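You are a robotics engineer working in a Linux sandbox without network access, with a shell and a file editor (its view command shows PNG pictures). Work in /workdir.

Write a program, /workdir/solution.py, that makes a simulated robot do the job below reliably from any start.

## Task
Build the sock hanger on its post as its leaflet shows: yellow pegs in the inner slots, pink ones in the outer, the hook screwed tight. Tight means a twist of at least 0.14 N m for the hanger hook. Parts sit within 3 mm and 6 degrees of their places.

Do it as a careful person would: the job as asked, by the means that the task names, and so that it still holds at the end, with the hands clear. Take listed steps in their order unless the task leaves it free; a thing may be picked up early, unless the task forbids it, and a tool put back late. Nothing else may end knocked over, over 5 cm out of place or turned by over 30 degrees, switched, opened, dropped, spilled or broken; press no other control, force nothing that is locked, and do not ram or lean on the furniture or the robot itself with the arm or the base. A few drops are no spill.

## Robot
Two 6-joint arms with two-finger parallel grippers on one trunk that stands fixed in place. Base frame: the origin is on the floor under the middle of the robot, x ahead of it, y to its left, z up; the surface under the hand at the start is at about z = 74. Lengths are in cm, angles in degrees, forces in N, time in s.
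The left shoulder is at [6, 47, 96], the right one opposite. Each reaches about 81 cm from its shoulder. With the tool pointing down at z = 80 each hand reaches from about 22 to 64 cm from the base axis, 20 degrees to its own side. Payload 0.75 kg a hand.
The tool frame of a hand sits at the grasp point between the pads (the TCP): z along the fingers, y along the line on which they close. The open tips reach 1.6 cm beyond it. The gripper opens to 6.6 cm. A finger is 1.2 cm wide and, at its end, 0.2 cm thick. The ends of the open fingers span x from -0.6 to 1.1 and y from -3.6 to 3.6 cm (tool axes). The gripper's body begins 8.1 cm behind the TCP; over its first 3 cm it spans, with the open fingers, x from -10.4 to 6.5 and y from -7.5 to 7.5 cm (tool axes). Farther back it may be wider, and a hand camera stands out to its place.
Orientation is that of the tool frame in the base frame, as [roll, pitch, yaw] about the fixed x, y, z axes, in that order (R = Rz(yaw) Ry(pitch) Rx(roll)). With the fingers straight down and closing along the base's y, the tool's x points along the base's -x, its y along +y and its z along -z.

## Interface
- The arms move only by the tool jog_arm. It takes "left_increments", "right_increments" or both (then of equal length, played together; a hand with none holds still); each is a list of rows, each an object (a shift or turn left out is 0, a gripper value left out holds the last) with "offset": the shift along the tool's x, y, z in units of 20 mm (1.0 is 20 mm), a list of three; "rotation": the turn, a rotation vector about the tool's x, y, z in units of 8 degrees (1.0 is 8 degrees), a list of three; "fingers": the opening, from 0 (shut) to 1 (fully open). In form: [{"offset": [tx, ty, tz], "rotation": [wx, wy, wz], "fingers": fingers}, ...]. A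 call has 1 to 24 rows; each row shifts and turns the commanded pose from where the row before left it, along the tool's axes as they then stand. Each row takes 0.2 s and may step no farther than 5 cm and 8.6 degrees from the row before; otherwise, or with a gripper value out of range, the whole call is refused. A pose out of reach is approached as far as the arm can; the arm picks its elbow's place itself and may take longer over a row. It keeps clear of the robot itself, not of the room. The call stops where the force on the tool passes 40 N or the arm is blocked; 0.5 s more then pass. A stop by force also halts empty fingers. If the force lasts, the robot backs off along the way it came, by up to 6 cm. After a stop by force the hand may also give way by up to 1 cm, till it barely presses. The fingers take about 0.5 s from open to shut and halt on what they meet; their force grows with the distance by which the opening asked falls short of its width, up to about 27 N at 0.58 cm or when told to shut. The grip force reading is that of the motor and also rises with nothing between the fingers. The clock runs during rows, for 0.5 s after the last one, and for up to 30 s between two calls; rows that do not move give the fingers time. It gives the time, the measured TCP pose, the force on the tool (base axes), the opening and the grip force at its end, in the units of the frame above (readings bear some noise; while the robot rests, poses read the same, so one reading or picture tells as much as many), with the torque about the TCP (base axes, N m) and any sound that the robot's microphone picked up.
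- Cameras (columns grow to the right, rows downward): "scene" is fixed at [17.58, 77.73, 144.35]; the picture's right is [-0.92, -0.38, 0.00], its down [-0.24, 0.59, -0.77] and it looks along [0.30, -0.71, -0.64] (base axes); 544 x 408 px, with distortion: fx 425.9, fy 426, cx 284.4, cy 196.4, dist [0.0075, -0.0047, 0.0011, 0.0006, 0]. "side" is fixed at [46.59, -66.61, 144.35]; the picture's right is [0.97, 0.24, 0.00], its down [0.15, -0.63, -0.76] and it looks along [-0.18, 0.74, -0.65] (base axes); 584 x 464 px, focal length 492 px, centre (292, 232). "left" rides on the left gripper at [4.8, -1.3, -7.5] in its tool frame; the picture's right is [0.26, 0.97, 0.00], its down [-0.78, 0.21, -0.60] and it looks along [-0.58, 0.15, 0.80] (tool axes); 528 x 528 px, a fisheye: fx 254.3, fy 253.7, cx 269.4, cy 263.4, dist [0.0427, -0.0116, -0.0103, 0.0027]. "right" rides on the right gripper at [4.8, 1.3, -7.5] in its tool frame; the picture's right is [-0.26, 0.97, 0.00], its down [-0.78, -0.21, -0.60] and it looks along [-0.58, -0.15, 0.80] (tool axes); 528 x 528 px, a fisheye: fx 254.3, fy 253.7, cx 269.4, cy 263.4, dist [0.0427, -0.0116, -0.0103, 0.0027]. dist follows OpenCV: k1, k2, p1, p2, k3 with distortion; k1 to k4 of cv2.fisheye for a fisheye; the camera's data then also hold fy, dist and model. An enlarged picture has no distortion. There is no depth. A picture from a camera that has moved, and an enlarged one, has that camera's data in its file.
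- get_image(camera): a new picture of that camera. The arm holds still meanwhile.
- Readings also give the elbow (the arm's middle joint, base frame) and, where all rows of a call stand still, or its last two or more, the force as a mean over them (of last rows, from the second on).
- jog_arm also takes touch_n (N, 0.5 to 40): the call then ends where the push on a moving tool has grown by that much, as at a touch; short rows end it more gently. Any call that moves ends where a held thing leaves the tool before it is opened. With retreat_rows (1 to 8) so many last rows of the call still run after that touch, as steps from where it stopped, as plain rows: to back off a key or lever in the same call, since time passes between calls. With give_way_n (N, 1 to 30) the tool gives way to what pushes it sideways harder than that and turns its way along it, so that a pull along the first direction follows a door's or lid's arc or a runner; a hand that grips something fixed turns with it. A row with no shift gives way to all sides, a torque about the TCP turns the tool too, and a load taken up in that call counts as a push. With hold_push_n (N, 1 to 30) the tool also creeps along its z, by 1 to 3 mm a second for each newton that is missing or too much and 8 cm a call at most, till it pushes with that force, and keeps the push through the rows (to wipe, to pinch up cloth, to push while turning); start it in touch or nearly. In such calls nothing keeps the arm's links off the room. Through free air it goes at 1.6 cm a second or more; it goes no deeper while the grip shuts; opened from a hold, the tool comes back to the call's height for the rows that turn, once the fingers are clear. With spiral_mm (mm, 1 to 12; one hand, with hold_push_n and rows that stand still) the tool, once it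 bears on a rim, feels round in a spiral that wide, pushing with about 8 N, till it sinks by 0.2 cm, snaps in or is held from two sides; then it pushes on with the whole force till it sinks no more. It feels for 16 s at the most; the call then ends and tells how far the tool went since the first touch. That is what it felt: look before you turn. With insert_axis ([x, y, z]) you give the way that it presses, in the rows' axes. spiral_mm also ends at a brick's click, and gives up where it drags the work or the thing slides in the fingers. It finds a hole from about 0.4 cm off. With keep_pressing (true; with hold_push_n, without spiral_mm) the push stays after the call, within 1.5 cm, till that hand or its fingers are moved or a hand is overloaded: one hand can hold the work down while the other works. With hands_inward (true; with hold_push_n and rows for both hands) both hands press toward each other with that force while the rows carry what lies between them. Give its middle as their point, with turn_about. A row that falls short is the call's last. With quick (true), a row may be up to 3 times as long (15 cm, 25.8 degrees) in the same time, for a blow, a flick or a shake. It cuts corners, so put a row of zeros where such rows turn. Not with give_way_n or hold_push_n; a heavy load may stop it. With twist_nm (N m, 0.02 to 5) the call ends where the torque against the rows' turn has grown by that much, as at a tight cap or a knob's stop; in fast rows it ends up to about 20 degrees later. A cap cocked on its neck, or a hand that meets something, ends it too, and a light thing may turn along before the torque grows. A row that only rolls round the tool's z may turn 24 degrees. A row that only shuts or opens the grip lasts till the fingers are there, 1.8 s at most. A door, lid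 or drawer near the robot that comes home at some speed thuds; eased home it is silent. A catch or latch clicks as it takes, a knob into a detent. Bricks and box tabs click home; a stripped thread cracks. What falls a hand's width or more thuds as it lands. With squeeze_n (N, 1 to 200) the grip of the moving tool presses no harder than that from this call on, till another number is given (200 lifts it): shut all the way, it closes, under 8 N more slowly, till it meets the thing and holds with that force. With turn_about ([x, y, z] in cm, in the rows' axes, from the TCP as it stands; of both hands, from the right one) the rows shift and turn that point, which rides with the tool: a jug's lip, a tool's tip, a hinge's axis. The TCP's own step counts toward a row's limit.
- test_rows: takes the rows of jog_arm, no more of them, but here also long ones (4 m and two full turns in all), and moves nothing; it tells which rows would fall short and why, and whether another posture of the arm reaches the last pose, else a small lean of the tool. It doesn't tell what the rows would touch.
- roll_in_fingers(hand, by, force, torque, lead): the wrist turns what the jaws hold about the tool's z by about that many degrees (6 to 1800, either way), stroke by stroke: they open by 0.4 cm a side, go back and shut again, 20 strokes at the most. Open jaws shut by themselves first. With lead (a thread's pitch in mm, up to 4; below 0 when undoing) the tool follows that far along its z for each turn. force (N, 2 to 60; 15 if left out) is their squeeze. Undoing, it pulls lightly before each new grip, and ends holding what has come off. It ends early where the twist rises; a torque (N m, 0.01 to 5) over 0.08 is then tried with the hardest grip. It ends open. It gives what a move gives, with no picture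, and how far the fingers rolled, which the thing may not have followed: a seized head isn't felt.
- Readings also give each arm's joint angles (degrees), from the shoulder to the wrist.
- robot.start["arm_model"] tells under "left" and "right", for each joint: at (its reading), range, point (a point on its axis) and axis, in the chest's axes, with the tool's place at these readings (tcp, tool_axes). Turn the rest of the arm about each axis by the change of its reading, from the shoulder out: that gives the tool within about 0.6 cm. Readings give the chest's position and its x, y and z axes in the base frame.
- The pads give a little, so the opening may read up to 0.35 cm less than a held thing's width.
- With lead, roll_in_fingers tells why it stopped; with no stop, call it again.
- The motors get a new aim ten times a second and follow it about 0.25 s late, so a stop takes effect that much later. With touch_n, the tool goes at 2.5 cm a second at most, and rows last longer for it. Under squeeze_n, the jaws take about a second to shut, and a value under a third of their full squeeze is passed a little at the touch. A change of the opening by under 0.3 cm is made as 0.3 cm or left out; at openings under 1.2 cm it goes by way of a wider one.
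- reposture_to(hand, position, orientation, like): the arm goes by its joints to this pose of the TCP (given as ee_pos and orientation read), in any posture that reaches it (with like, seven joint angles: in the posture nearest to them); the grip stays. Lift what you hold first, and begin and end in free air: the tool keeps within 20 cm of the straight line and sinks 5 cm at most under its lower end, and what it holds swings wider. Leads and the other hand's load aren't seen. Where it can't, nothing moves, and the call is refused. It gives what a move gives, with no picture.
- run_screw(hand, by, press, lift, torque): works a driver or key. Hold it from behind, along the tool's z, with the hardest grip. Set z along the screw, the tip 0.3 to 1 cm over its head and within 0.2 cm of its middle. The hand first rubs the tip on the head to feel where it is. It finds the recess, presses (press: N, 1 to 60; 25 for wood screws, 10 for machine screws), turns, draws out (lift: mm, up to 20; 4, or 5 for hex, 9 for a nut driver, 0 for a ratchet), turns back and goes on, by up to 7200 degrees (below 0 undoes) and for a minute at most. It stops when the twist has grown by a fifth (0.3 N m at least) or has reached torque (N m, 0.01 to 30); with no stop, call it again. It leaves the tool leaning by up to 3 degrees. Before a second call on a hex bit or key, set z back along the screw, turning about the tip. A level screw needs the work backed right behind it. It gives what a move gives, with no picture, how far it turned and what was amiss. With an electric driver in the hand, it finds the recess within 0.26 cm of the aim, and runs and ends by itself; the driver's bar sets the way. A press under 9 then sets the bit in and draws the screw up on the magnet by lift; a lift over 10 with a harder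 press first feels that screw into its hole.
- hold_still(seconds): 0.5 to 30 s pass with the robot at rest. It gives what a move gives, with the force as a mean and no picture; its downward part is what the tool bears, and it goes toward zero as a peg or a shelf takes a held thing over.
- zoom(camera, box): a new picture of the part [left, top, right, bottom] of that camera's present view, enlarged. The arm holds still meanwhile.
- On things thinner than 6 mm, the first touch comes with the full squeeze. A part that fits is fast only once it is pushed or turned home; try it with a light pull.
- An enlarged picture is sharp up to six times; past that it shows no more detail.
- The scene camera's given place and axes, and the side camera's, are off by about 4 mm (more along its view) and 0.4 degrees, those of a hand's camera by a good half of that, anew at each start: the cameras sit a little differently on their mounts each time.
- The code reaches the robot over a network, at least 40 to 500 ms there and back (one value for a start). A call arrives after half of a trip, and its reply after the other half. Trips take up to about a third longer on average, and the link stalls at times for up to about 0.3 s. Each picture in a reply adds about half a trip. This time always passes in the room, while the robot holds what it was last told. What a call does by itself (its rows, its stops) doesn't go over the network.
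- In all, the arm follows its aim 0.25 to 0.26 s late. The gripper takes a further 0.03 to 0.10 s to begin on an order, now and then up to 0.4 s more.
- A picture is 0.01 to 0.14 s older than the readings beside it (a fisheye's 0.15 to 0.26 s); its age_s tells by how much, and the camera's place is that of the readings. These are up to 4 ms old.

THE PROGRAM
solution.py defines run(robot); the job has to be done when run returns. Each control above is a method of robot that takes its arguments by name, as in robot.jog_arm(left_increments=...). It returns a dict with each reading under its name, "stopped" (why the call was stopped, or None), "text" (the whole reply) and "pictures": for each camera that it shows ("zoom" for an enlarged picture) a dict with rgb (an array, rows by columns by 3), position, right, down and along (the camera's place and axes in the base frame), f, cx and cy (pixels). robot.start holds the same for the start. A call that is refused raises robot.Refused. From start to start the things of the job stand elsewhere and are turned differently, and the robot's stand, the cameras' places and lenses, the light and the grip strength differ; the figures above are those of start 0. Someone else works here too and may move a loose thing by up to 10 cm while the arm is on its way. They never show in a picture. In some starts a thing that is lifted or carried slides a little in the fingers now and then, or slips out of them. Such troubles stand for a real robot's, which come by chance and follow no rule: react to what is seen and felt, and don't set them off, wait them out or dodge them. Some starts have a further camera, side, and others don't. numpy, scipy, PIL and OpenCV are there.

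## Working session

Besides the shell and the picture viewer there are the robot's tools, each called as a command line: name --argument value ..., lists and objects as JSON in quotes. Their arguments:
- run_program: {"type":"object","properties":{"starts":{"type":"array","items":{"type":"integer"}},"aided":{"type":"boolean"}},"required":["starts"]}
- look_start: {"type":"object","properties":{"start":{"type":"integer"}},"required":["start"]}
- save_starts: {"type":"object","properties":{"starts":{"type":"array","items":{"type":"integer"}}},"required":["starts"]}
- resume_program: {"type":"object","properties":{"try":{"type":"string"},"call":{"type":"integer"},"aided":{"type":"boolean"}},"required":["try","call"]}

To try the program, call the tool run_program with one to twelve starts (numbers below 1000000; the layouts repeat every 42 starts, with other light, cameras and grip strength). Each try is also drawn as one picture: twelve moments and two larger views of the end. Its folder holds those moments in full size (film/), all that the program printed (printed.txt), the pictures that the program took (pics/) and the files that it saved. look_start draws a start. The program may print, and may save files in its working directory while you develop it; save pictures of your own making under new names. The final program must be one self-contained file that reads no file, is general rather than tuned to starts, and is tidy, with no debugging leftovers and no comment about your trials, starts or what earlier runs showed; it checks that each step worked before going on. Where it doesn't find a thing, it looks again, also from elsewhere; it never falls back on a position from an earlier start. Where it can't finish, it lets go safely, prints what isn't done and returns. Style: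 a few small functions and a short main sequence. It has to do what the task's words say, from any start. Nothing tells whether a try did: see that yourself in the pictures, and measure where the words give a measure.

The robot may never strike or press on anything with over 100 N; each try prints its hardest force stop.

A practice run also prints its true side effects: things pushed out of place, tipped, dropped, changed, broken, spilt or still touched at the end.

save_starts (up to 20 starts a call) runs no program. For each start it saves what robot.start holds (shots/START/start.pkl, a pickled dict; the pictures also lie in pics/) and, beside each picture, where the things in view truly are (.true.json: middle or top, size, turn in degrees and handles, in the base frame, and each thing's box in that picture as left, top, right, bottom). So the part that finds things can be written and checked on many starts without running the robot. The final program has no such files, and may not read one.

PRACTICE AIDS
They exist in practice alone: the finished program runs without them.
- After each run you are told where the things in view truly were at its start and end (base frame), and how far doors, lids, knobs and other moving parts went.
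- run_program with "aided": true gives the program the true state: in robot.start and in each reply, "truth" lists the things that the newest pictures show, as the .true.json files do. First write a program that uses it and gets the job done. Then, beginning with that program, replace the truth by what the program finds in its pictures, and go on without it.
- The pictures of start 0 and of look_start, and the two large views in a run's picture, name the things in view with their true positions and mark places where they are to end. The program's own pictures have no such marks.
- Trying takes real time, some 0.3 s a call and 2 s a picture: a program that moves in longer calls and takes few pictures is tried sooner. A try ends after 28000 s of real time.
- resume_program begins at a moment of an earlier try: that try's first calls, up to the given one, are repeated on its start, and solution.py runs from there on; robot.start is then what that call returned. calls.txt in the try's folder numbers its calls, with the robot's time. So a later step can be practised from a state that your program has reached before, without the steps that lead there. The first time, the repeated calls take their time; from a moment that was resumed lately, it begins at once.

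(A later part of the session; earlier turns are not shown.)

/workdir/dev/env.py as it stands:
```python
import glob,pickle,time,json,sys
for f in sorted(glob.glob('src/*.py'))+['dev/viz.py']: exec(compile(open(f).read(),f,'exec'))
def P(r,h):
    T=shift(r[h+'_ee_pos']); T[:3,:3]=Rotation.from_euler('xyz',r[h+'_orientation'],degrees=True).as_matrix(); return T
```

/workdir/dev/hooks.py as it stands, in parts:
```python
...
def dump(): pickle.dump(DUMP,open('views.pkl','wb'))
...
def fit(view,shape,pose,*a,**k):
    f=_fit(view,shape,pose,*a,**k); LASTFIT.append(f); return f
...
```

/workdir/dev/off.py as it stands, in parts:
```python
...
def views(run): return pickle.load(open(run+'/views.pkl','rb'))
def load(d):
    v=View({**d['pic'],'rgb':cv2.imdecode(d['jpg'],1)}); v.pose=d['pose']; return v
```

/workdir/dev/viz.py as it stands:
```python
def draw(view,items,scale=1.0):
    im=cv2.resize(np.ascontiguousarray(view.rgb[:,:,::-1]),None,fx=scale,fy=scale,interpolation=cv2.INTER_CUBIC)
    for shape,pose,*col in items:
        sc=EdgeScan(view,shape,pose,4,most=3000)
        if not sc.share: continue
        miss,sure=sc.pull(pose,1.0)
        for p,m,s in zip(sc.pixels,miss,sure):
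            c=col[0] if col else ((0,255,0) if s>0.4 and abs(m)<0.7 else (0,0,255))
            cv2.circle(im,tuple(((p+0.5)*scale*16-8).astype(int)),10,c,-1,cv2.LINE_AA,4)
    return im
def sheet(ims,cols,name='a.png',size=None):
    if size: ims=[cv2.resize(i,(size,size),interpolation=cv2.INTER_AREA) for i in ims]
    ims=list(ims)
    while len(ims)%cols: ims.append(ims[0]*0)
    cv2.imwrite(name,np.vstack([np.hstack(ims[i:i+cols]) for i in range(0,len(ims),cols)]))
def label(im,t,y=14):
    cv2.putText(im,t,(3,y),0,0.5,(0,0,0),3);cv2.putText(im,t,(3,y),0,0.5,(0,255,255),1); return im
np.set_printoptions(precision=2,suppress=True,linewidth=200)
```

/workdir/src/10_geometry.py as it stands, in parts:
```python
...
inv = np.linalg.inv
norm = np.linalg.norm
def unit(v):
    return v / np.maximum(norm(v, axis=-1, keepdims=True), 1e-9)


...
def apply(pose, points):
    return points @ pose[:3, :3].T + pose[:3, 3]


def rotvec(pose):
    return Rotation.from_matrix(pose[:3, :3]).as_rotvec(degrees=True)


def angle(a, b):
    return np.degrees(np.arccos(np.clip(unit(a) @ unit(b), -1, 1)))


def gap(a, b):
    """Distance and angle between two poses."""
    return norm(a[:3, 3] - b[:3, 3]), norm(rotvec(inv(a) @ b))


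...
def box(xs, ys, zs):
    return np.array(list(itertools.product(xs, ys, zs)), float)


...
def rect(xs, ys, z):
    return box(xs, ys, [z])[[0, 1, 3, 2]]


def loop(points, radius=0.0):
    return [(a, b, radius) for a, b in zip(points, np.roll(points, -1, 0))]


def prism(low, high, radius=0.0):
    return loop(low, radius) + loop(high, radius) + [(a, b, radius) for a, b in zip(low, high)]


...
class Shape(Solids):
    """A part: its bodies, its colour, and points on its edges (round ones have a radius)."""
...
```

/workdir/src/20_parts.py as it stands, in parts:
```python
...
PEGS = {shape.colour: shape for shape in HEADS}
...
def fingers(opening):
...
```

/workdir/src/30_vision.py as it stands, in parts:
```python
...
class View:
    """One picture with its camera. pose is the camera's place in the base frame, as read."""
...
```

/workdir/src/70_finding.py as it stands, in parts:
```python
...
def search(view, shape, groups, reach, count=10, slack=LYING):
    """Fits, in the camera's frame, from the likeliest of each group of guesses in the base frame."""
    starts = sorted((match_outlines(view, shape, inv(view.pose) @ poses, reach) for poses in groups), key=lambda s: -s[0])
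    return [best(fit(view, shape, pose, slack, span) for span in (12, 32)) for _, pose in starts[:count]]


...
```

View /workdir/a.png

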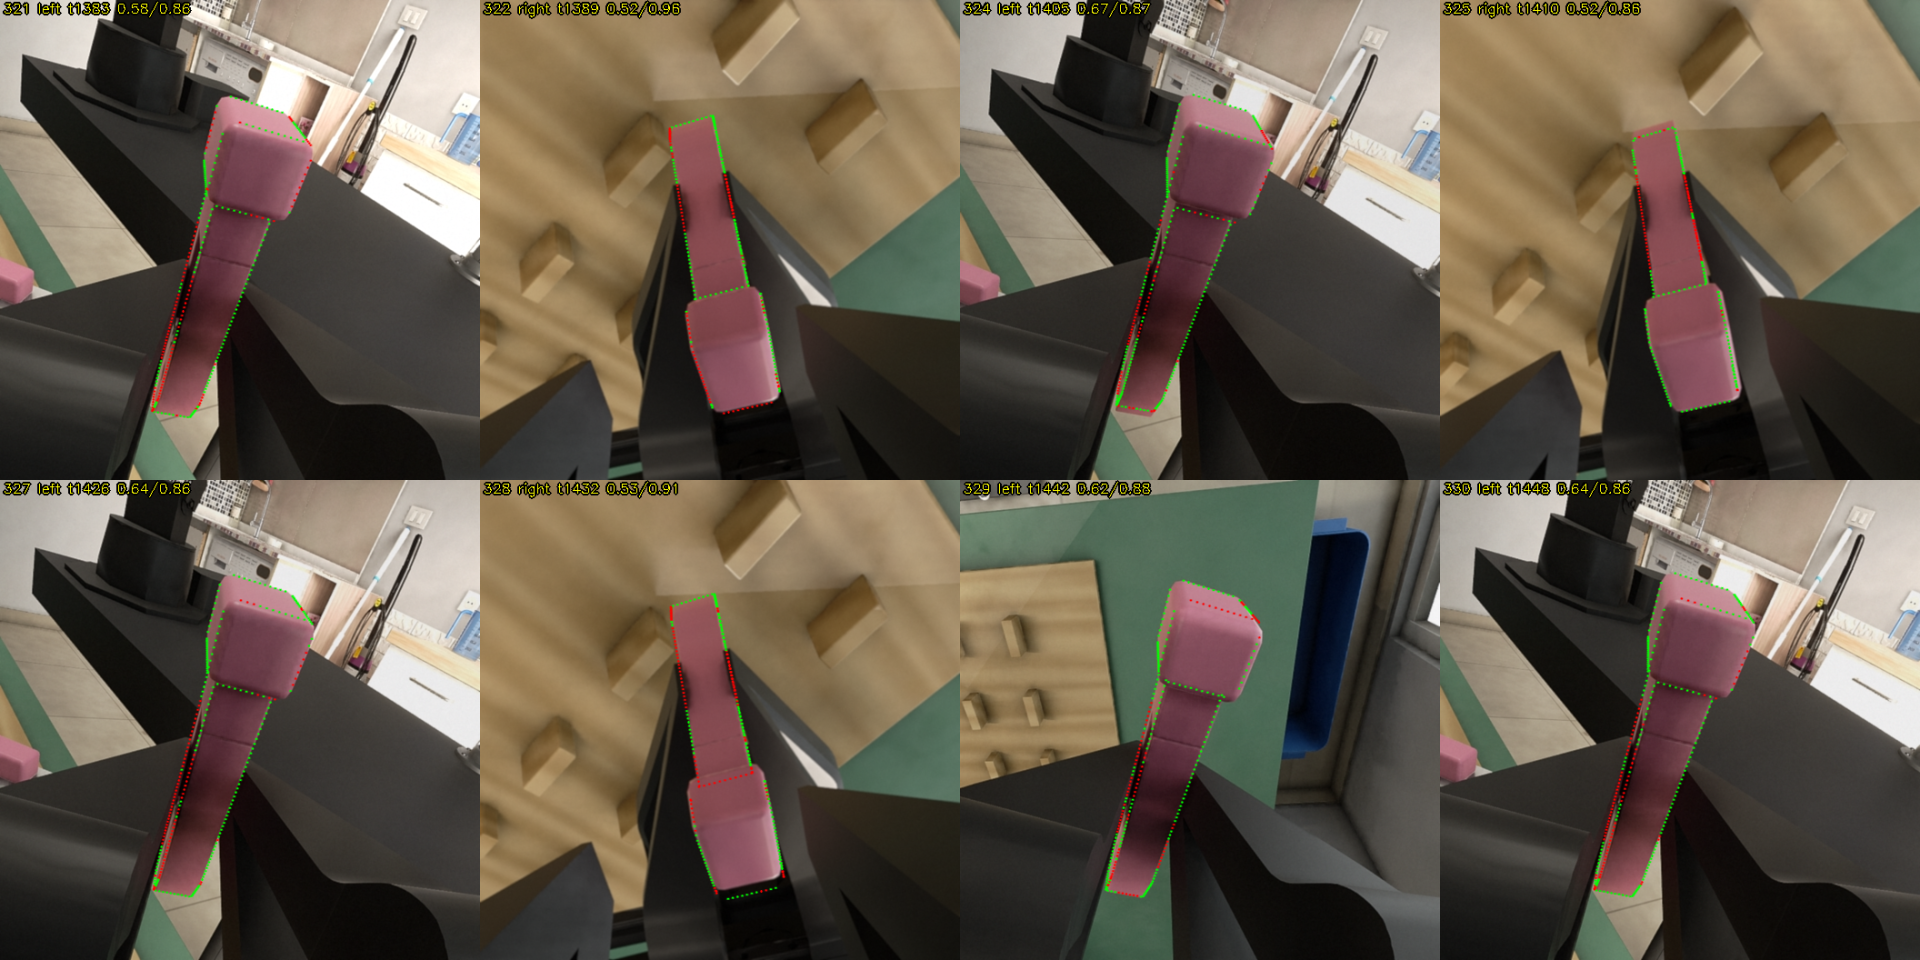

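```bash
cd /workdir && cat > dev/y4.py <<'E'
# collect peg views (held or at handover), with finger screens
exec(open('dev/env.py').read())
rng=np.random.default_rng(0); out=[]
for run in sorted(glob.glob('runs/03[458]_*')):
    D=pickle.load(open(run+'/views.pkl','rb')); c=[]
    for i,d in enumerate(D):
        if d['fits'] and 'PEGS' in d['fits'][-1][0] and d['fits'][-1][4] is not None and d['fits'][-1][2]>0.5:
            s,p,m,sh,g=d['fits'][-1]; T=d['pose']@p
            if apply(T,np.array([0,0,-5.8]))[2]>86.2 and gap(p,g)[1]<8 or (d['opening']<2.3 and 82.5<apply(T,np.array([0,0,-5.8]))[2] and sh>0.7 and gap(p,g)[1]<8): c.append((i,d))
    narrow=[x for x in c if abs(unit(inv(x[1]['fits'][-1][1])[:2,3])[0])>0.75]; broad=[x for x in c if x[0] not in [y[0] for y in narrow]]
    for grp,n in ((narrow,4),(broad,3)):
        for k in rng.permutation(len(grp))[:n]:
            i,d=grp[k]; out.append(dict(run=run,i=i,pic=d['pic'],jpg=d['jpg'],pose=d['pose'],mount=d['mount'],opening=d['opening'],fit=d['fits'][-1],narrow=grp is narrow))
pickle.dump(out,open('/tmp/y4.pkl','wb')); print(len(out),sum(o['narrow'] for o in out))
E
python dev/y4.py; cat > dev/y5.py <<'E'
exec(open('dev/env.py').read())
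V=pickle.load(open('/tmp/y4.pkl','rb'))
for d in V:
    v=d['v']=View({**d['pic'],'rgb':cv2.imdecode(d['jpg'],1)}); v.screens=[(fingers(round(d['opening'],1)),inv(d['mount']),0.06)]; d['p']=d['fit'][1]; d['c']='pink' if 'pink' in d['fit'][0] else 'yellow'
P0=dict(hx=1.1,hy=0.68,hz=1.2,b=0.15,nx=0.75,ny=0.5,kx=0.75,kz=-4.8,tx=0.33,ty=0.5,tz=-5.8,ky=0.5)
def make(colour,p):
    b=p['b']; core=((b-p['hx'],p['hx']-b),(b-p['hy'],p['hy']-b),(b,p['hz']-b))
    outward = unit(np.array([v for v in itertools.product((-1.0, 0, 1), repeat=3) if any(v)]))
    head=(box(*core)[:,None]+b*outward).reshape(-1,3)
    neck,knee,tip=[rect((-x,x),(-y,y),z) for x,y,z in ((p['nx'],p['ny'],0),(p['kx'],p['ky'],p['kz']),(p['tx'],p['ty'],p['tz']))]
    edges=prism(*[rect(*core[:2],z) for z in core[2]],b)
    body=loop(neck)+loop(tip)+[(a,c,0) for a,c in zip([*neck,*knee],[*knee,*tip])]
    return Shape(colour,[head,np.vstack([neck,knee,tip])],edges+body,0.1)
def score(p,keep=False):
    S={c:make(c,p) for c in('pink','yellow')}; ms=[]
    for d in V:
        f=fit(d['v'],S[d['c']],d['p'],(0.3,2),8); ms.append(f.match)
        if keep: d['p']=f.pose
    ms=np.array(ms); n=np.array([d['narrow'] for d in V]); return ms.mean(),ms[n].mean(),ms[~n].mean()
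if __name__=='__main__':
  p=dict(P0); cur=score(p,True); print(np.round(cur,4),flush=True)
  for rnd,k in enumerate((1,0.5)):
    for name,st in dict(hy=.02,hx=.02,hz=.03,b=.04,ny=.02,ky=.02,ty=.04,nx=.03,kx=.03,kz=.15,tx=.05,tz=.05).items():
        for sgn in (1,-1):
            moved=False
            while True:
                q=dict(p); q[name]+=sgn*st*k; s=score(q)
                if s[0]>cur[0]+0.0007: p,cur,moved=q,s,True
                else: break
            if moved: cur=score(p,True); break
        print(name,round(p[name],3),np.round(cur,4),flush=True)
  print(p)
E
timeout 570 python dev/y5.py
```

```text
130 73
[0.69 0.66 0.73]
hy 0.7 [0.7  0.68 0.73]
hx 1.12 [0.7  0.68 0.73]
hz 1.2 [0.7  0.68 0.73]
b 0.15 [0.7  0.68 0.73]
ny 0.5 [0.7  0.68 0.73]
ky 0.5 [0.7  0.68 0.73]
ty 0.5 [0.7  0.68 0.73]
nx 0.75 [0.7  0.68 0.73]
kx 0.75 [0.7  0.68 0.73]
kz -4.8 [0.7  0.68 0.73]
tx 0.33 [0.7  0.68 0.73]
tz -5.8 [0.7  0.68 0.73]
hy 0.7 [0.7  0.68 0.73]
hx 1.12 [0.7  0.68 0.73]
hz 1.2 [0.7  0.68 0.73]
b 0.15 [0.7  0.68 0.73]
ny 0.5 [0.7  0.68 0.73]
ky 0.5 [0.7  0.68 0.73]
ty 0.5 [0.7  0.68 0.73]
nx 0.75 [0.7  0.68 0.73]
kx 0.75 [0.7  0.68 0.73]
kz -4.8 [0.7  0.68 0.73]
tx 0.33 [0.7  0.68 0.73]
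tz -5.8 [0.7  0.68 0.73]
{'hx': 1.12, 'hy': 0.7000000000000001, 'hz': 1.2, 'b': 0.15, 'nx': 0.75, 'ny': 0.5, 'kx': 0.75, 'kz': -4.8, 'tx': 0.33, 'ty': 0.5, 'tz': -5.8, 'ky': 0.5}
```

```bash
cd /workdir && cat > dev/y6.py <<'E'
# accepted far fits outside fitting, and rejected targets in free air
exec(open('dev/env.py').read())
import re
SH={'HUB':HUB,'ARM':ARM,'HOOK':HOOK,"PEGS['yellow']":PEGS['yellow'],"PEGS['pink']":PEGS['pink']}
TN={'HUB':'hub','ARM':'hanger arm','HOOK':'hook',"PEGS['yellow']":'yellow peg',"PEGS['pink']":'pink peg'}
cases=[]; rej=[]
for run in sorted(glob.glob('runs/03[458]_*')):
    D=pickle.load(open(run+'/views.pkl','rb')); L=open(run+'/log.txt').read().split('\n'); vid=None; n=0
    for k,l in enumerate(L):
        if m:=re.search(r'LOOK (\d+)',l): vid=int(m[1])
        if m:=re.search(r'locate (\S+) n (\d+) m (\S+) s (\S+)',l):
            d=D[vid]; s,p,mm,sh,g=d['fits'][-1]
            if s=='HOOK' and len(d['fits'])>1: continue
            j=inv(g)@p; far=(norm(apply(j,SH[s].middle)-SH[s].middle),norm(rotvec(j)))
            if int(m[2])>15 and 'REJ' not in l and (far[0]>1.2 or far[1]>8):
                T=d['pose']@p; c=apply(T,SH[s].middle); t=min((t for t in d['truth'] if TN[s] in t['name']),key=lambda t:norm(c-t['centre']),default=None)
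                nxt=next((x.split('STEP')[1][:12] for x in L[k:] if 'STEP' in x),'')
                if t: print(run[5:],vid,s[:9],'m %.2f'%mm,'jump %.1f %.0f'%far,'err %.1f'%norm(c-t['centre']),'dtilt %.0f'%(angle(T[:3,2],Z)-t['tilt']),'w',d['opening'],nxt); cases.append((run,vid,{k:d[k] for k in d if k!='truth'},t))
pickle.dump(cases,open('/tmp/y6.pkl','wb'))
E
python dev/y6.py; for f in runs/03[458]*/log.txt; do echo -n "$(echo $f | cut -c6-17 | tr -d /) $(grep -cE 'locate (HUB|ARM) n 15 .*REJ' $f); "; done
```

```text
034_start0 68 ARM m 0.79 jump 0.5 18 err 0.5 dtilt 0 w 2.58  pick_up Non
034_start26 196 PEGS['yel m 0.82 jump 1.3 0 err 0.2 dtilt 0 w 3.79  pick_up Non
034_start40 125 ARM m 0.69 jump 0.4 10 err 0.5 dtilt 0 w 2.6  pick_up Non
034_start40 277 PEGS['pin m 0.70 jump 3.9 38 err 4.3 dtilt 35 w 2.09  push None c
034_start40 300 PEGS['pin m 0.71 jump 1.3 11 err 1.2 dtilt 11 w 3.8  pick_up Non
034_start40 301 PEGS['pin m 0.64 jump 0.6 8 err 0.7 dtilt 4 w 3.8  pick_up Non
034_start8 317 PEGS['pin m 0.78 jump 1.6 2 err 0.6 dtilt 0 w 3.81  pick_up Non
035_start59 29 HOOK m 0.77 jump 0.3 20 err 0.3 dtilt 0 w 2.42  pick_up TRO
035_start59 243 PEGS['pin m 0.62 jump 2.3 44 err 2.3 dtilt 41 w 2.09  push None c
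035_start63 52 HOOK m 0.71 jump 0.4 15 err 0.1 dtilt -1 w 4.33  pick_up TRO
035_start63 378 PEGS['pin m 0.67 jump 1.2 19 err 0.2 dtilt 1 w 3.82  pick_up TRO
035_start63 388 PEGS['pin m 0.74 jump 3.6 31 err 3.9 dtilt 18 w 1.28  enter TROUB
038_start13 198 PEGS['yel m 0.85 jump 1.4 2 err 0.7 dtilt 0 w 3.78  pick_up Non
038_start13 316 PEGS['pin m 0.74 jump 1.0 17 err 0.8 dtilt -3 w 1.27  recover Non
038_start13 350 PEGS['pin m 0.81 jump 2.7 49 err 1.9 dtilt 23 w 1.27  enter TROUB
038_start13 354 PEGS['pin m 0.73 jump 0.7 11 err 0.9 dtilt -1 w 3.09  hand_over N
038_start14 287 PEGS['pin m 0.66 jump 2.4 32 err 2.7 dtilt 32 w 2.06  enter True 
038_start14 323 PEGS['pin m 0.65 jump 2.1 38 err 2.0 dtilt 36 w 2.06  push False 
038_start14 335 PEGS['pin m 0.78 jump 0.6 8 err 1.8 dtilt -6 w 2.17  enter True 
038_start15 103 ARM m 0.56 jump 0.9 19 err 0.5 dtilt 17 w 2.08  push False 
038_start15 105 ARM m 0.72 jump 1.0 19 err 0.8 dtilt 0 w 2.11  recover Non
038_start15 364 PEGS['pin m 0.56 jump 1.4 32 err 0.9 dtilt 35 w 0.9  hand_over N
038_start15 365 PEGS['pin m 0.60 jump 1.0 34 err 0.5 dtilt -1 w 0.9  hand_over N
038_start15 366 PEGS['pin m 0.58 jump 1.4 7 err 1.2 dtilt 0 w 2.98  hand_over N
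038_start15 374 PEGS['pin m 0.64 jump 1.1 8 err 0.7 dtilt 1 w 2.98  hand_over N
038_start15 396 PEGS['pin m 0.70 jump 2.3 46 err 2.4 dtilt 36 w 1.28  push True c
038_start18 258 PEGS['pin m 0.68 jump 0.5 15 err 1.2 dtilt 15 w 2.99  pick_up Non
038_start18 259 PEGS['pin m 0.66 jump 0.5 9 err 1.5 dtilt 23 w 2.99  pick_up Non
038_start18 260 PEGS['pin m 0.72 jump 1.2 22 err 0.5 dtilt 1 w 1.3  pick_up Non
038_start22 71 ARM m 0.62 jump 0.8 8 err 0.8 dtilt -0 w 2.11  enter True 
038_start22 291 PEGS['pin m 0.60 jump 2.4 42 err 2.4 dtilt 40 w 2.11  push False 
038_start22 293 PEGS['pin m 0.83 jump 1.6 4 err 0.9 dtilt -6 w 2.13  enter True 
038_start35 54 ARM m 0.75 jump 1.7 2 err 2.0 dtilt -180 w 3.81  FLIPPED vie
038_start42 69 ARM m 0.80 jump 0.7 17 err 0.5 dtilt 1 w 2.61  pick_up Non
038_start42 306 PEGS['pin m 0.58 jump 0.6 9 err 0.9 dtilt 6 w 3.0  hand_over N
034_start0l 0; 034_start10 7; 034_start17 1; 034_start2l 5; 034_start21 0; 034_start24 3; 034_start26 1; 034_start40 3; 034_start5l 0; 034_start8l 9; 035_start12 0; 035_start47 6; 035_start59 0; 035_start63 35; 038_start105 0; 038_start13 11; 038_start14 18; 038_start15 17; 038_start16 5; 038_start18 5; 038_start22 20; 038_start35 9; 038_start38 0; 038_start42 1; 
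```

```bash
cd /workdir && cat > dev/y2.py <<'E'
exec(open('dev/env.py').read())
R=pickle.load(open('/tmp/y1.pkl','rb'))
P=lambda v:np.percentile(v,[2,10,50,90,98]).round(2)
groups={}
for r in R:
    if 'PEGS' in r['shape'] and r['jump'][1]<15 and norm(r['ea']-r['eb'])<1.5:
        sl=angle(r['eye']+5.8*Z,Z); o=r['open']; k=('w1.0' if o<1.1 else 'w1.4' if o<1.33 else 'w1.5' if o<1.7 else 'w2.2','narrow' if abs(r['eye'][0])>abs(r['eye'][1]) else 'broad', 'steep' if sl<26 else 'mid' if sl<38 else 'flat')
        groups.setdefault(k,[]).append(r)
for k,rs in sorted(groups.items()):
    e=np.array([r['Ta'][:3,:3].T@(r['ea']-r['eb']) for r in rs])
    sx=np.array([np.sign(r['eye'][0]) for r in rs]); sy=np.array([np.sign(r['eye'][1]) for r in rs])
    print(k,len(rs),'x',P(e[:,0]*sx),'y',P(e[:,1]*sy),'z',P(e[:,2]))
E
python dev/y2.py; cat dev/v6.py; cat dev/v1.py | head -40
```

```text
('w1.0', 'narrow', 'steep') 4 x [-0.58 -0.57 -0.31 -0.06 -0.05] y [-0.24 -0.23 -0.08  0.07  0.08] z [-0.5  -0.47 -0.23  0.01  0.04]
('w1.4', 'broad', 'steep') 10 x [-0.58 -0.58 -0.15  0.18  0.28] y [-0.39 -0.39 -0.14 -0.01 -0.  ] z [-0.99 -0.97 -0.38 -0.24 -0.23]
('w1.4', 'narrow', 'flat') 4 x [-0.41 -0.41 -0.38 -0.24 -0.2 ] y [-0.08 -0.08 -0.06 -0.05 -0.05] z [-0.3  -0.28 -0.22 -0.11 -0.08]
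('w1.4', 'narrow', 'mid') 30 x [-0.6  -0.58 -0.42 -0.27 -0.05] y [-0.18 -0.13 -0.08 -0.01  0.04] z [-0.83 -0.74 -0.29 -0.12  0.28]
('w1.4', 'narrow', 'steep') 101 x [-0.44 -0.39 -0.26 -0.15 -0.11] y [-0.21 -0.16 -0.09 -0.02  0.01] z [-0.52 -0.42 -0.25 -0.09 -0.01]
('w1.5', 'broad', 'flat') 39 x [-0.15 -0.09  0.    0.09  0.19] y [-0.24 -0.21 -0.03  0.12  0.15] z [-0.02  0.01  0.06  0.13  0.17]
('w1.5', 'broad', 'mid') 19 x [-0.15 -0.04  0.07  0.17  0.21] y [-0.21 -0.13 -0.02  0.07  0.1 ] z [-0.05  0.01  0.08  0.32  0.47]
('w1.5', 'broad', 'steep') 64 x [-0.49 -0.07  0.04  0.16  0.51] y [-0.13 -0.1  -0.03  0.08  0.1 ] z [-0.21 -0.12  0.05  0.25  0.38]
('w2.2', 'broad', 'flat') 49 x [-0.17 -0.12 -0.04  0.02  0.05] y [-0.24 -0.2  -0.01  0.14  0.25] z [-0.13 -0.06  0.08  0.25  0.32]
('w2.2', 'broad', 'mid') 198 x [-0.13 -0.1  -0.02  0.07  0.11] y [-0.18 -0.13 -0.05  0.06  0.13] z [-0.15 -0.11 -0.    0.11  0.21]
('w2.2', 'broad', 'steep') 146 x [-0.14 -0.09 -0.02  0.07  0.11] y [-0.26 -0.18 -0.06  0.03  0.08] z [-0.61 -0.33 -0.08  0.08  0.16]
('w2.2', 'narrow', 'steep') 4 x [-0.14 -0.14 -0.06  0.03  0.05] y [-0.87 -0.86 -0.74  0.04  0.28] z [-1.07 -1.06 -0.63  0.14  0.26]
# plan the pegs for every hub position
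exec(open('dev/v1.py').read())
say=lambda *a:None
for hub,ss in sorted(HUBS.items())[int(sys.argv[1])::2]:
    sc=synthetic(ss[0],np.random.uniform(0,360),np.random.uniform(-3,3)); row=[]; t0=time.time()
    for shape in [PEGS['yellow']]*4+[PEGS['pink']]*4:
        loose=[p for p in sc.parts if p.shape is shape and not p.seated]; r=plan(sc,loose,free_places(sc,shape))
        if not r: row.append('NONE'); continue
        part,chain,f=r; part.pose,part.seated=f.goal,True
        row.append('%d:'%sc.parts.index(f.target)+''.join(h.name[0]+('H' if apply(g.pose,TIP)[2]>-1 else 'B')+('n' if g.opening-g.width<1 else '') for h,g in chain)+'/%.1f'%(easiest(sc,f.hand,part,[chain[-1][1]],[f])[chain[-1][1]][0]-f.cost))
    print(hub,' '.join(row),'%.0fs'%(time.time()-t0),flush=True)
# synthetic scenes from the truth: feasibility of every peg slot
__name__='x'; exec(open('dev/u11.py').read())
def true_things(s):
    out={}
    for f in glob.glob(f'shots/{s}/pics/*.true.json'):
        d=json.load(open(f))
        for t in (d if isinstance(d,list) else d['things']): out[t['name']+str(t['centre'])]=t
    return list(out.values())
def synthetic(s,hookyaw=0,hubyaw=0):
    class R: start=pickle.load(open(f'shots/{s}/start.pkl','rb'))
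    sc=Scene(R); T=true_things(s)
    for h in sc.hands: h.joints=h.target=h.home; h.pose=h.pose_at(h.home)
    hub=next(t for t in T if 'hub' in t['name']); sc.hub.pose=shift([*hub['centre'][:2],84.5])@turn((hubyaw-45)*Z)
    for k in range(4): p=Part(ARM,sc.hub.pose@turn(90*k*Z)); p.seated=True; sc.parts.append(p)
    p=Part(HOOK,sc.hub.pose@shift(Z)@turn(hookyaw*Z)); p.seated=True; sc.parts.append(p)
    for t in T:
        if 'peg' in t['name']: sc.parts.append(Part(PEGS[t['name'].split()[0]],shift([*t['centre'][:2],81.3])@turn(t['yaw']*Z)))
    return sc
HUBS={}
for s in range(42):
    T=true_things(s); hub=next(t for t in T if 'hub' in t['name']); HUBS.setdefault(tuple(hub['centre'][:2]),[]).append(s)
if sys.argv[0].endswith('v1.py'):
  print(sorted(HUBS.items()))
  for hub,ss in sorted(HUBS.items()):
    sc=synthetic(ss[0],45); row=[]
    for colour,shape in PEGS.items():
        part=next(p for p in sc.parts if p.shape is shape); places=free_places(sc,shape)
        for k in range(4):
            ends=[(h,g,w) for h in sc.hands for g in grasps(shape,1.6) if g.awkward<NEVER and (w:=easiest_fitting(sc,h,part,g,places[2*k:2*k+2]))]
            row.append('%2d/%-2d'%tuple(sum(e[0] is h for e in ends) for h in sc.hands))
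    picks=[sum(pick_cost(sc,sc.hands[1],p,g)<NEVER for g in grasps(p.shape,1.6)) for p in sc.parts if not p.seated]
    print(hub,' '.join(row),'picks',picks,flush=True)
```

```bash
cd /workdir; wc -l src/*; cat src/10_geometry* src/20_parts*
```

```text
  173 src/10_geometry.py
  104 src/20_parts.py
  198 src/30_vision.py
   46 src/40_kinematics.py
  142 src/50_hand.py
   91 src/60_scene.py
  200 src/70_finding.py
  107 src/75_survey.py
  125 src/78_fitting.py
  185 src/80_planning.py
  192 src/85_skills.py
  130 src/90_job.py
 1693 total
import contextlib
import copy
import functools
import heapq
import itertools

import cv2
import numpy as np
from scipy.optimize import least_squares
from scipy.spatial import ConvexHull
from scipy.spatial.transform import Rotation

# ---------------------------------------------------------------- geometry (cm, degrees, 4 x 4 poses)

X, Y, Z = np.eye(3)
inv = np.linalg.inv
norm = np.linalg.norm


def unit(v):
    return v / np.maximum(norm(v, axis=-1, keepdims=True), 1e-9)


def soft(value, low, high):
    return np.clip((value - low) / (high - low), 0, 1)


def shift(v):
    pose = np.tile(np.eye(4), np.shape(v)[:-1] + (1, 1))
    pose[..., :3, 3] = v
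    return pose


def turn(rotvec):
    pose = shift(0 * rotvec)
    matrices = Rotation.from_rotvec(np.reshape(rotvec, (-1, 3)), degrees=True).as_matrix()
    pose[..., :3, :3] = matrices.reshape(pose.shape[:-2] + (3, 3))
    return pose


def frame(origin, y, z):
    """The pose at origin with this z axis and, as nearly as can be, this y axis."""
    z = unit(np.asarray(z, float))
    x = unit(np.cross(y, z))
    pose = shift(origin)
    pose[:3, :3] = np.column_stack([x, np.cross(z, x), z])
    return pose


def apply(pose, points):
    return points @ pose[:3, :3].T + pose[:3, 3]


def rotvec(pose):
    return Rotation.from_matrix(pose[:3, :3]).as_rotvec(degrees=True)


def angle(a, b):
    return np.degrees(np.arccos(np.clip(unit(a) @ unit(b), -1, 1)))


def gap(a, b):
    """Distance and angle between two poses."""
    return norm(a[:3, 3] - b[:3, 3]), norm(rotvec(inv(a) @ b))


def blend(a, b, share):
    pose = a @ turn(share * rotvec(inv(a) @ b))
    pose[:3, 3] = a[:3, 3] + share * (b[:3, 3] - a[:3, 3])
    return pose


def box(xs, ys, zs):
    return np.array(list(itertools.product(xs, ys, zs)), float)


def ring(radius, z, count=36):
    a = np.arange(count) * 2 * np.pi / count
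    return np.column_stack([radius * np.cos(a), radius * np.sin(a), np.full(count, z)])


def cylinder(radius, low, high, count=24):
    return np.vstack([ring(radius, low, count), ring(radius, high, count)])


def rect(xs, ys, z):
    return box(xs, ys, [z])[[0, 1, 3, 2]]


def loop(points, radius=0.0):
    return [(a, b, radius) for a, b in zip(points, np.roll(points, -1, 0))]


def prism(low, high, radius=0.0):
    return loop(low, radius) + loop(high, radius) + [(a, b, radius) for a, b in zip(low, high)]


class Solids:
    """Convex bodies, each given by its corners. rim holds points along their edges, about grain apart."""

    def __init__(self, bodies, grain=0.5):
        self.corners = [np.asarray(b, float) for b in bodies]
        hulls = [ConvexHull(b) for b in self.corners]
        planes = [np.unique(hull.equations.round(5), axis=0) for hull in hulls]
        self.first = np.cumsum([0] + [len(p) for p in planes[:-1]])
        self.planes = np.vstack(planes).astype(np.float32)
        self.extent = np.vstack(self.corners)
        self.low, self.high = self.extent.min(0), self.extent.max(0)
        self.middle = (self.low + self.high) / 2
        self.size = norm(self.extent - self.middle, axis=1).max()
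        lines = [np.linspace(a, b, 2 + int(norm(b - a) / grain))
                 for hull in hulls for face in hull.simplices for a, b, _ in loop(hull.points[face])]
        points = np.vstack([self.extent] + lines)
        self.rim = points[np.unique((points / grain).round(), axis=0, return_index=True)[1]]

    def heights(self, points):
        return points.astype(np.float32) @ self.planes[:, :3].T + self.planes[:, 3]

    def distance(self, points):
        """How far each point lies outside (negative: inside)."""
        return np.maximum.reduceat(self.heights(points), self.first, axis=-1).min(-1)

    def nearest(self, points, most):
        """The least distance of these points, or most if that is less."""
        points = points[((points > self.low - most) & (points < self.high + most)).all(1)]
        return min(most, self.distance(points).min()) if len(points) else most

    def cut(self, points, eye, grow=0.0):
        """Whether a body lies on the line from each point to the eye."""
        near, far = self.heights(points) - grow, self.heights(eye) - grow
        with np.errstate(divide='ignore', invalid='ignore'):
            t = near / (near - far)
        enter = np.where(near > 0, np.where(far > 0, 2, t), 0)
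        leave = np.where((near <= 0) & (far > 0), t, 1)
        return (np.maximum.reduceat(enter, self.first, axis=1)
                < np.minimum.reduceat(leave, self.first, axis=1)).any(1)


class Shape(Solids):
    """A part: its bodies, its colour, and points on its edges (round ones have a radius)."""

    def __init__(self, colour, bodies, edges, spacing=0.14):
        super().__init__(bodies)
        self.colour = colour
        samples = []
        for a, b, radius in edges:
            count = max(1, round(norm(b - a) / spacing))
            for share in (np.arange(count) + 0.5) / count:
                for r in {radius, -radius}:
                    samples.append([*(a + share * (b - a)), *unit(b - a), r])
        samples = np.array(samples)
        self.points, self.tangents, self.radii = samples[:, :3], samples[:, 3:6], samples[:, 6:]

    def outline(self, eye):
        """The edge points that an eye (in the part's frame) sees, with their tangents."""
        points = self.points + self.radii * unit(np.cross(self.tangents, eye - self.points))
        seen = ~self.cut(points, eye, -0.012)
        return points[seen], self.tangents[seen]


def clearance(bodies, obstacles, most):
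    """The least distance between two lists of (solids, pose), or most if that is less."""
    others, places = zip(*obstacles)
    backs, low, high = inv(np.array(places)), np.array([o.low for o in others]), np.array([o.high for o in others])
    for solids, pose in bodies:
        poses = backs @ pose
        middles = poses[:, :3, :3] @ solids.middle + poses[:, :3, 3]
        for k in np.flatnonzero(norm(middles - np.clip(middles, low, high), axis=1) < solids.size + most):
            most = others[k].nearest(apply(poses[k], solids.rim), most)
            most = solids.nearest(apply(inv(poses[k]), others[k].rim), most)
            if most <= 0:
                return most
    return most
# ---------------------------------------------------------------- the parts, the board and the gripper

SLOTS = {'yellow': 7.8, 'pink': 13.2}  # the slots' distances from the hub's axis
ARM_TOP = 1.0
RING = 7.62  # how high the middle of the hook's ring is
TIP = np.array([0.33, 0, 1.6])  # between the fingers' ends, in the tool frame
CAMERA = np.array([4.8, 0, -7.5])  # about where it rides
WIDE_OPEN = 6.6


def hub_shape():
    """Origin: the middle of the top face. The sockets lie on the x and y axes."""
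    edges = loop(ring(3.6, 0, 72)) + loop(ring(3.6, -2.2, 72)) + [(-2.2 * Z, 0 * Z, 3.6), (Z, 2.3 * Z, 0.4)]
    for k in range(4):
        edges += loop(apply(turn(90 * k * Z), rect((1.27, 2.93), (-0.53, 0.53), 0)))
    return Shape('teal', [cylinder(3.6, -2.2, 0), cylinder(0.4, 0, 2.4, 12)], edges)


def arm_shapes():
    """An arm, and its tenon's edges alone; in the hub's frame, as it sits in the socket on the x axis."""
    (a0, a1), (b0, b1) = [(r - 0.83, r + 0.83) for r in SLOTS.values()]
    length, width, slot, height = (1.3, 15.0), (-1.1, 1.1), (-0.57, 0.57), (0, ARM_TOP)
    tenon = ((1.3, 2.9), (-0.5, 0.5), (-2.0, 0))
    bodies = [box(length, ys, height) for ys in ((-1.1, -0.57), (0.57, 1.1))] + [box(*tenon[:2], (-2.0, ARM_TOP))]
    bodies += [box(xs, width, height) for xs in ((1.3, a0), (a1, b0), (b1, 15.0))]
    edges = []
    for xs, ys, zs in ((length, width, height), tenon, ((a0, a1), slot, height), ((b0, b1), slot, height)):
        edges += prism(rect(xs, ys, zs[0]), rect(xs, ys, zs[1]))
    root, end = [rect(*tenon[:2], z) for z in (0, -2.0)]
    return Shape('white', bodies, edges), Shape('white', bodies, loop(end) + [(a, b, 0) for a, b in zip(root, end)], 0.07)


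def peg_shapes(colour):
    """A peg, and its head alone. Origin: under the middle of the head."""
    core, bevel = ((-0.95, 0.95), (-0.53, 0.53), (0.15, 1.05)), 0.15
    outward = unit(np.array([v for v in itertools.product((-1.0, 0, 1), repeat=3) if any(v)]))
    head = (box(*core)[:, None] + bevel * outward).reshape(-1, 3)
    neck, knee, tip = [rect((-x, x), (-0.5, 0.5), z) for x, z in ((0.75, 0), (0.75, -4.8), (0.33, -5.8))]
    edges = prism(*[rect(*core[:2], z) for z in core[2]], bevel)
    body = loop(neck) + loop(tip) + [(a, b, 0) for a, b in zip([*neck, *knee], [*knee, *tip])]
    return Shape(colour, [head, np.vstack([neck, knee, tip])], edges + body, 0.1), Shape(colour, [head], edges, 0.07)


def hook_shape():
    """Origin: under the middle of the disc. The wire lies in the x-z plane."""
    sweep = np.radians(np.linspace(235, -20, 9))
    wire = np.vstack([3.25 * Z, 4.8 * Z, RING * Z + 2.2 * np.column_stack([np.cos(sweep), 0 * sweep, np.sin(sweep)])])
    foot, shoulder, neck = [ring(radius, z, 12) for radius, z in ((1.4, 0.6), (1.4, 2.55), (0.5, 3.25))]
    bodies = [cylinder(2.8, 0, 0.6), np.vstack([foot, shoulder, neck])]
    edges = loop(ring(2.8, 0, 48)) + loop(ring(2.8, 0.6, 48)) + loop(foot)
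    edges += [(0 * Z, 0.6 * Z, 2.8), (0.6 * Z, 2.55 * Z, 1.38)]
    for a, b in zip(wire, wire[1:]):
        bodies.append(apply(frame(a, Y, b - a), cylinder(0.38, 0, norm(b - a), 8)))
        edges.append((a, b, 0.38))
    return Shape('teal', bodies, edges)


HUB, (ARM, TENON), HOOK = hub_shape(), arm_shapes(), hook_shape()
FLIP = shift(ARM_TOP * Z) @ turn(180 * X)  # turns an arm upside down
HEADS = dict(map(peg_shapes, SLOTS))  # what shows of each kind of peg over its rack
PEGS = {shape.colour: shape for shape in HEADS}
NAMES = {ARM: 'arm', HOOK: 'hook', **{shape: colour + ' peg' for colour, shape in PEGS.items()}}

# The board's frame: its origin is the hub's, x points away from the robot and y along the board.
BOARD_TOP, TABLE_TOP, RACK_TOP = -9.6, -10.5, -3.2
BOARD_X, BOARD_Y, RACK_X = (-16.3, 17.3), (-41, 41), (-0.5, 7.5)
GROUND = Solids([box((-60, 60), (-80, 80), (TABLE_TOP - 9, TABLE_TOP)),
                 box(BOARD_X, BOARD_Y, (TABLE_TOP - 9, BOARD_TOP))], 200)
POST = Solids([apply(turn(45 * Z), box((-2.3, 2.3), (-2.3, 2.3), (BOARD_TOP, -2.2)))], 0.8)
RACKS = Solids([box((x - 1.25, x + 1.25), (-38.7, -18.4), (RACK_TOP - 1, RACK_TOP)) for x in RACK_X]
               + [box((x - 1.25, x + 1.25), ys, (BOARD_TOP, RACK_TOP)) for x in RACK_X
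                  for ys in ((-38.7, -37.7), (-19.4, -18.4))], 0.8)
RESTS = Solids([box((x - 1.6, x + 1.6), (y - 0.4, y + 0.4), (BOARD_TOP, BOARD_TOP + 2.4))
                for x in (-10.8, -3.8, 3.2, 10.2) for y in (26.3, 32.8)], 0.8)
LEAFLET = Solids([np.vstack([box((18.3, 42), (-22.7, 22.7), [TABLE_TOP]), box((37, 42), (-24, 24), [17])])], 3)
STAND = Solids([box((-40, 18), (-65, 65), (0, 84))], 200)  # what the robot stands on, in the base frame


def blade(opening, side):
    """A finger's end and its section 4.7 cm farther back."""
    sections = (((-0.17, 0.84), (0, 0.146), 1.6), ((-2.02, 1.71), (0.55, 2.45), -3.1))
    return [(rect(*section) + opening / 2 * Y) * [1, side, 1] for section in sections]


@functools.cache
def fingers(opening):
    bodies, edges = [], []
    for side in (-1, 1):
        tip, middle = blade(opening, side)
        ys = side * (opening / 2 + np.array([0.7, 2.85]))
        knuckle = np.vstack([middle, box((-2.8, 2.9), ys, (-4.1, -5.3)), box((-2.1, 2.1), ys, [-7.7])])
        bodies += [np.vstack([tip, middle]), knuckle]
        edges += loop(tip) + [(a, a + 0.7 * (b - a), 0) for a, b in zip(tip, middle)]
    return Shape('grey', bodies, edges, 0.1)


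RAIL = Solids([box((-2.4, 2.4), (-8, 8), (-10.5, -7.5))], 1.0)
HOUSING = Solids([box((2, 6.7), (-2.4, 2.4), (-10.3, -7.0)), box((-4.2, 2.5), (-2.5, 2.5), (-14, -8.3)),
                  box((-10.5, -4), (-2.8, 2.8), (-14.6, -10)), cylinder(4.2, -24, -14, 8)], 1.0)
LIMBS = Solids([box((-3, 9), (-5, 5), (0, 33))], 3), Solids([cylinder(3.8, -3, 30, 8)], 3)


def gripper(pose, opening):
    return [(fingers(round(opening, 1)), pose), (RAIL, pose), (HOUSING, pose)]
```

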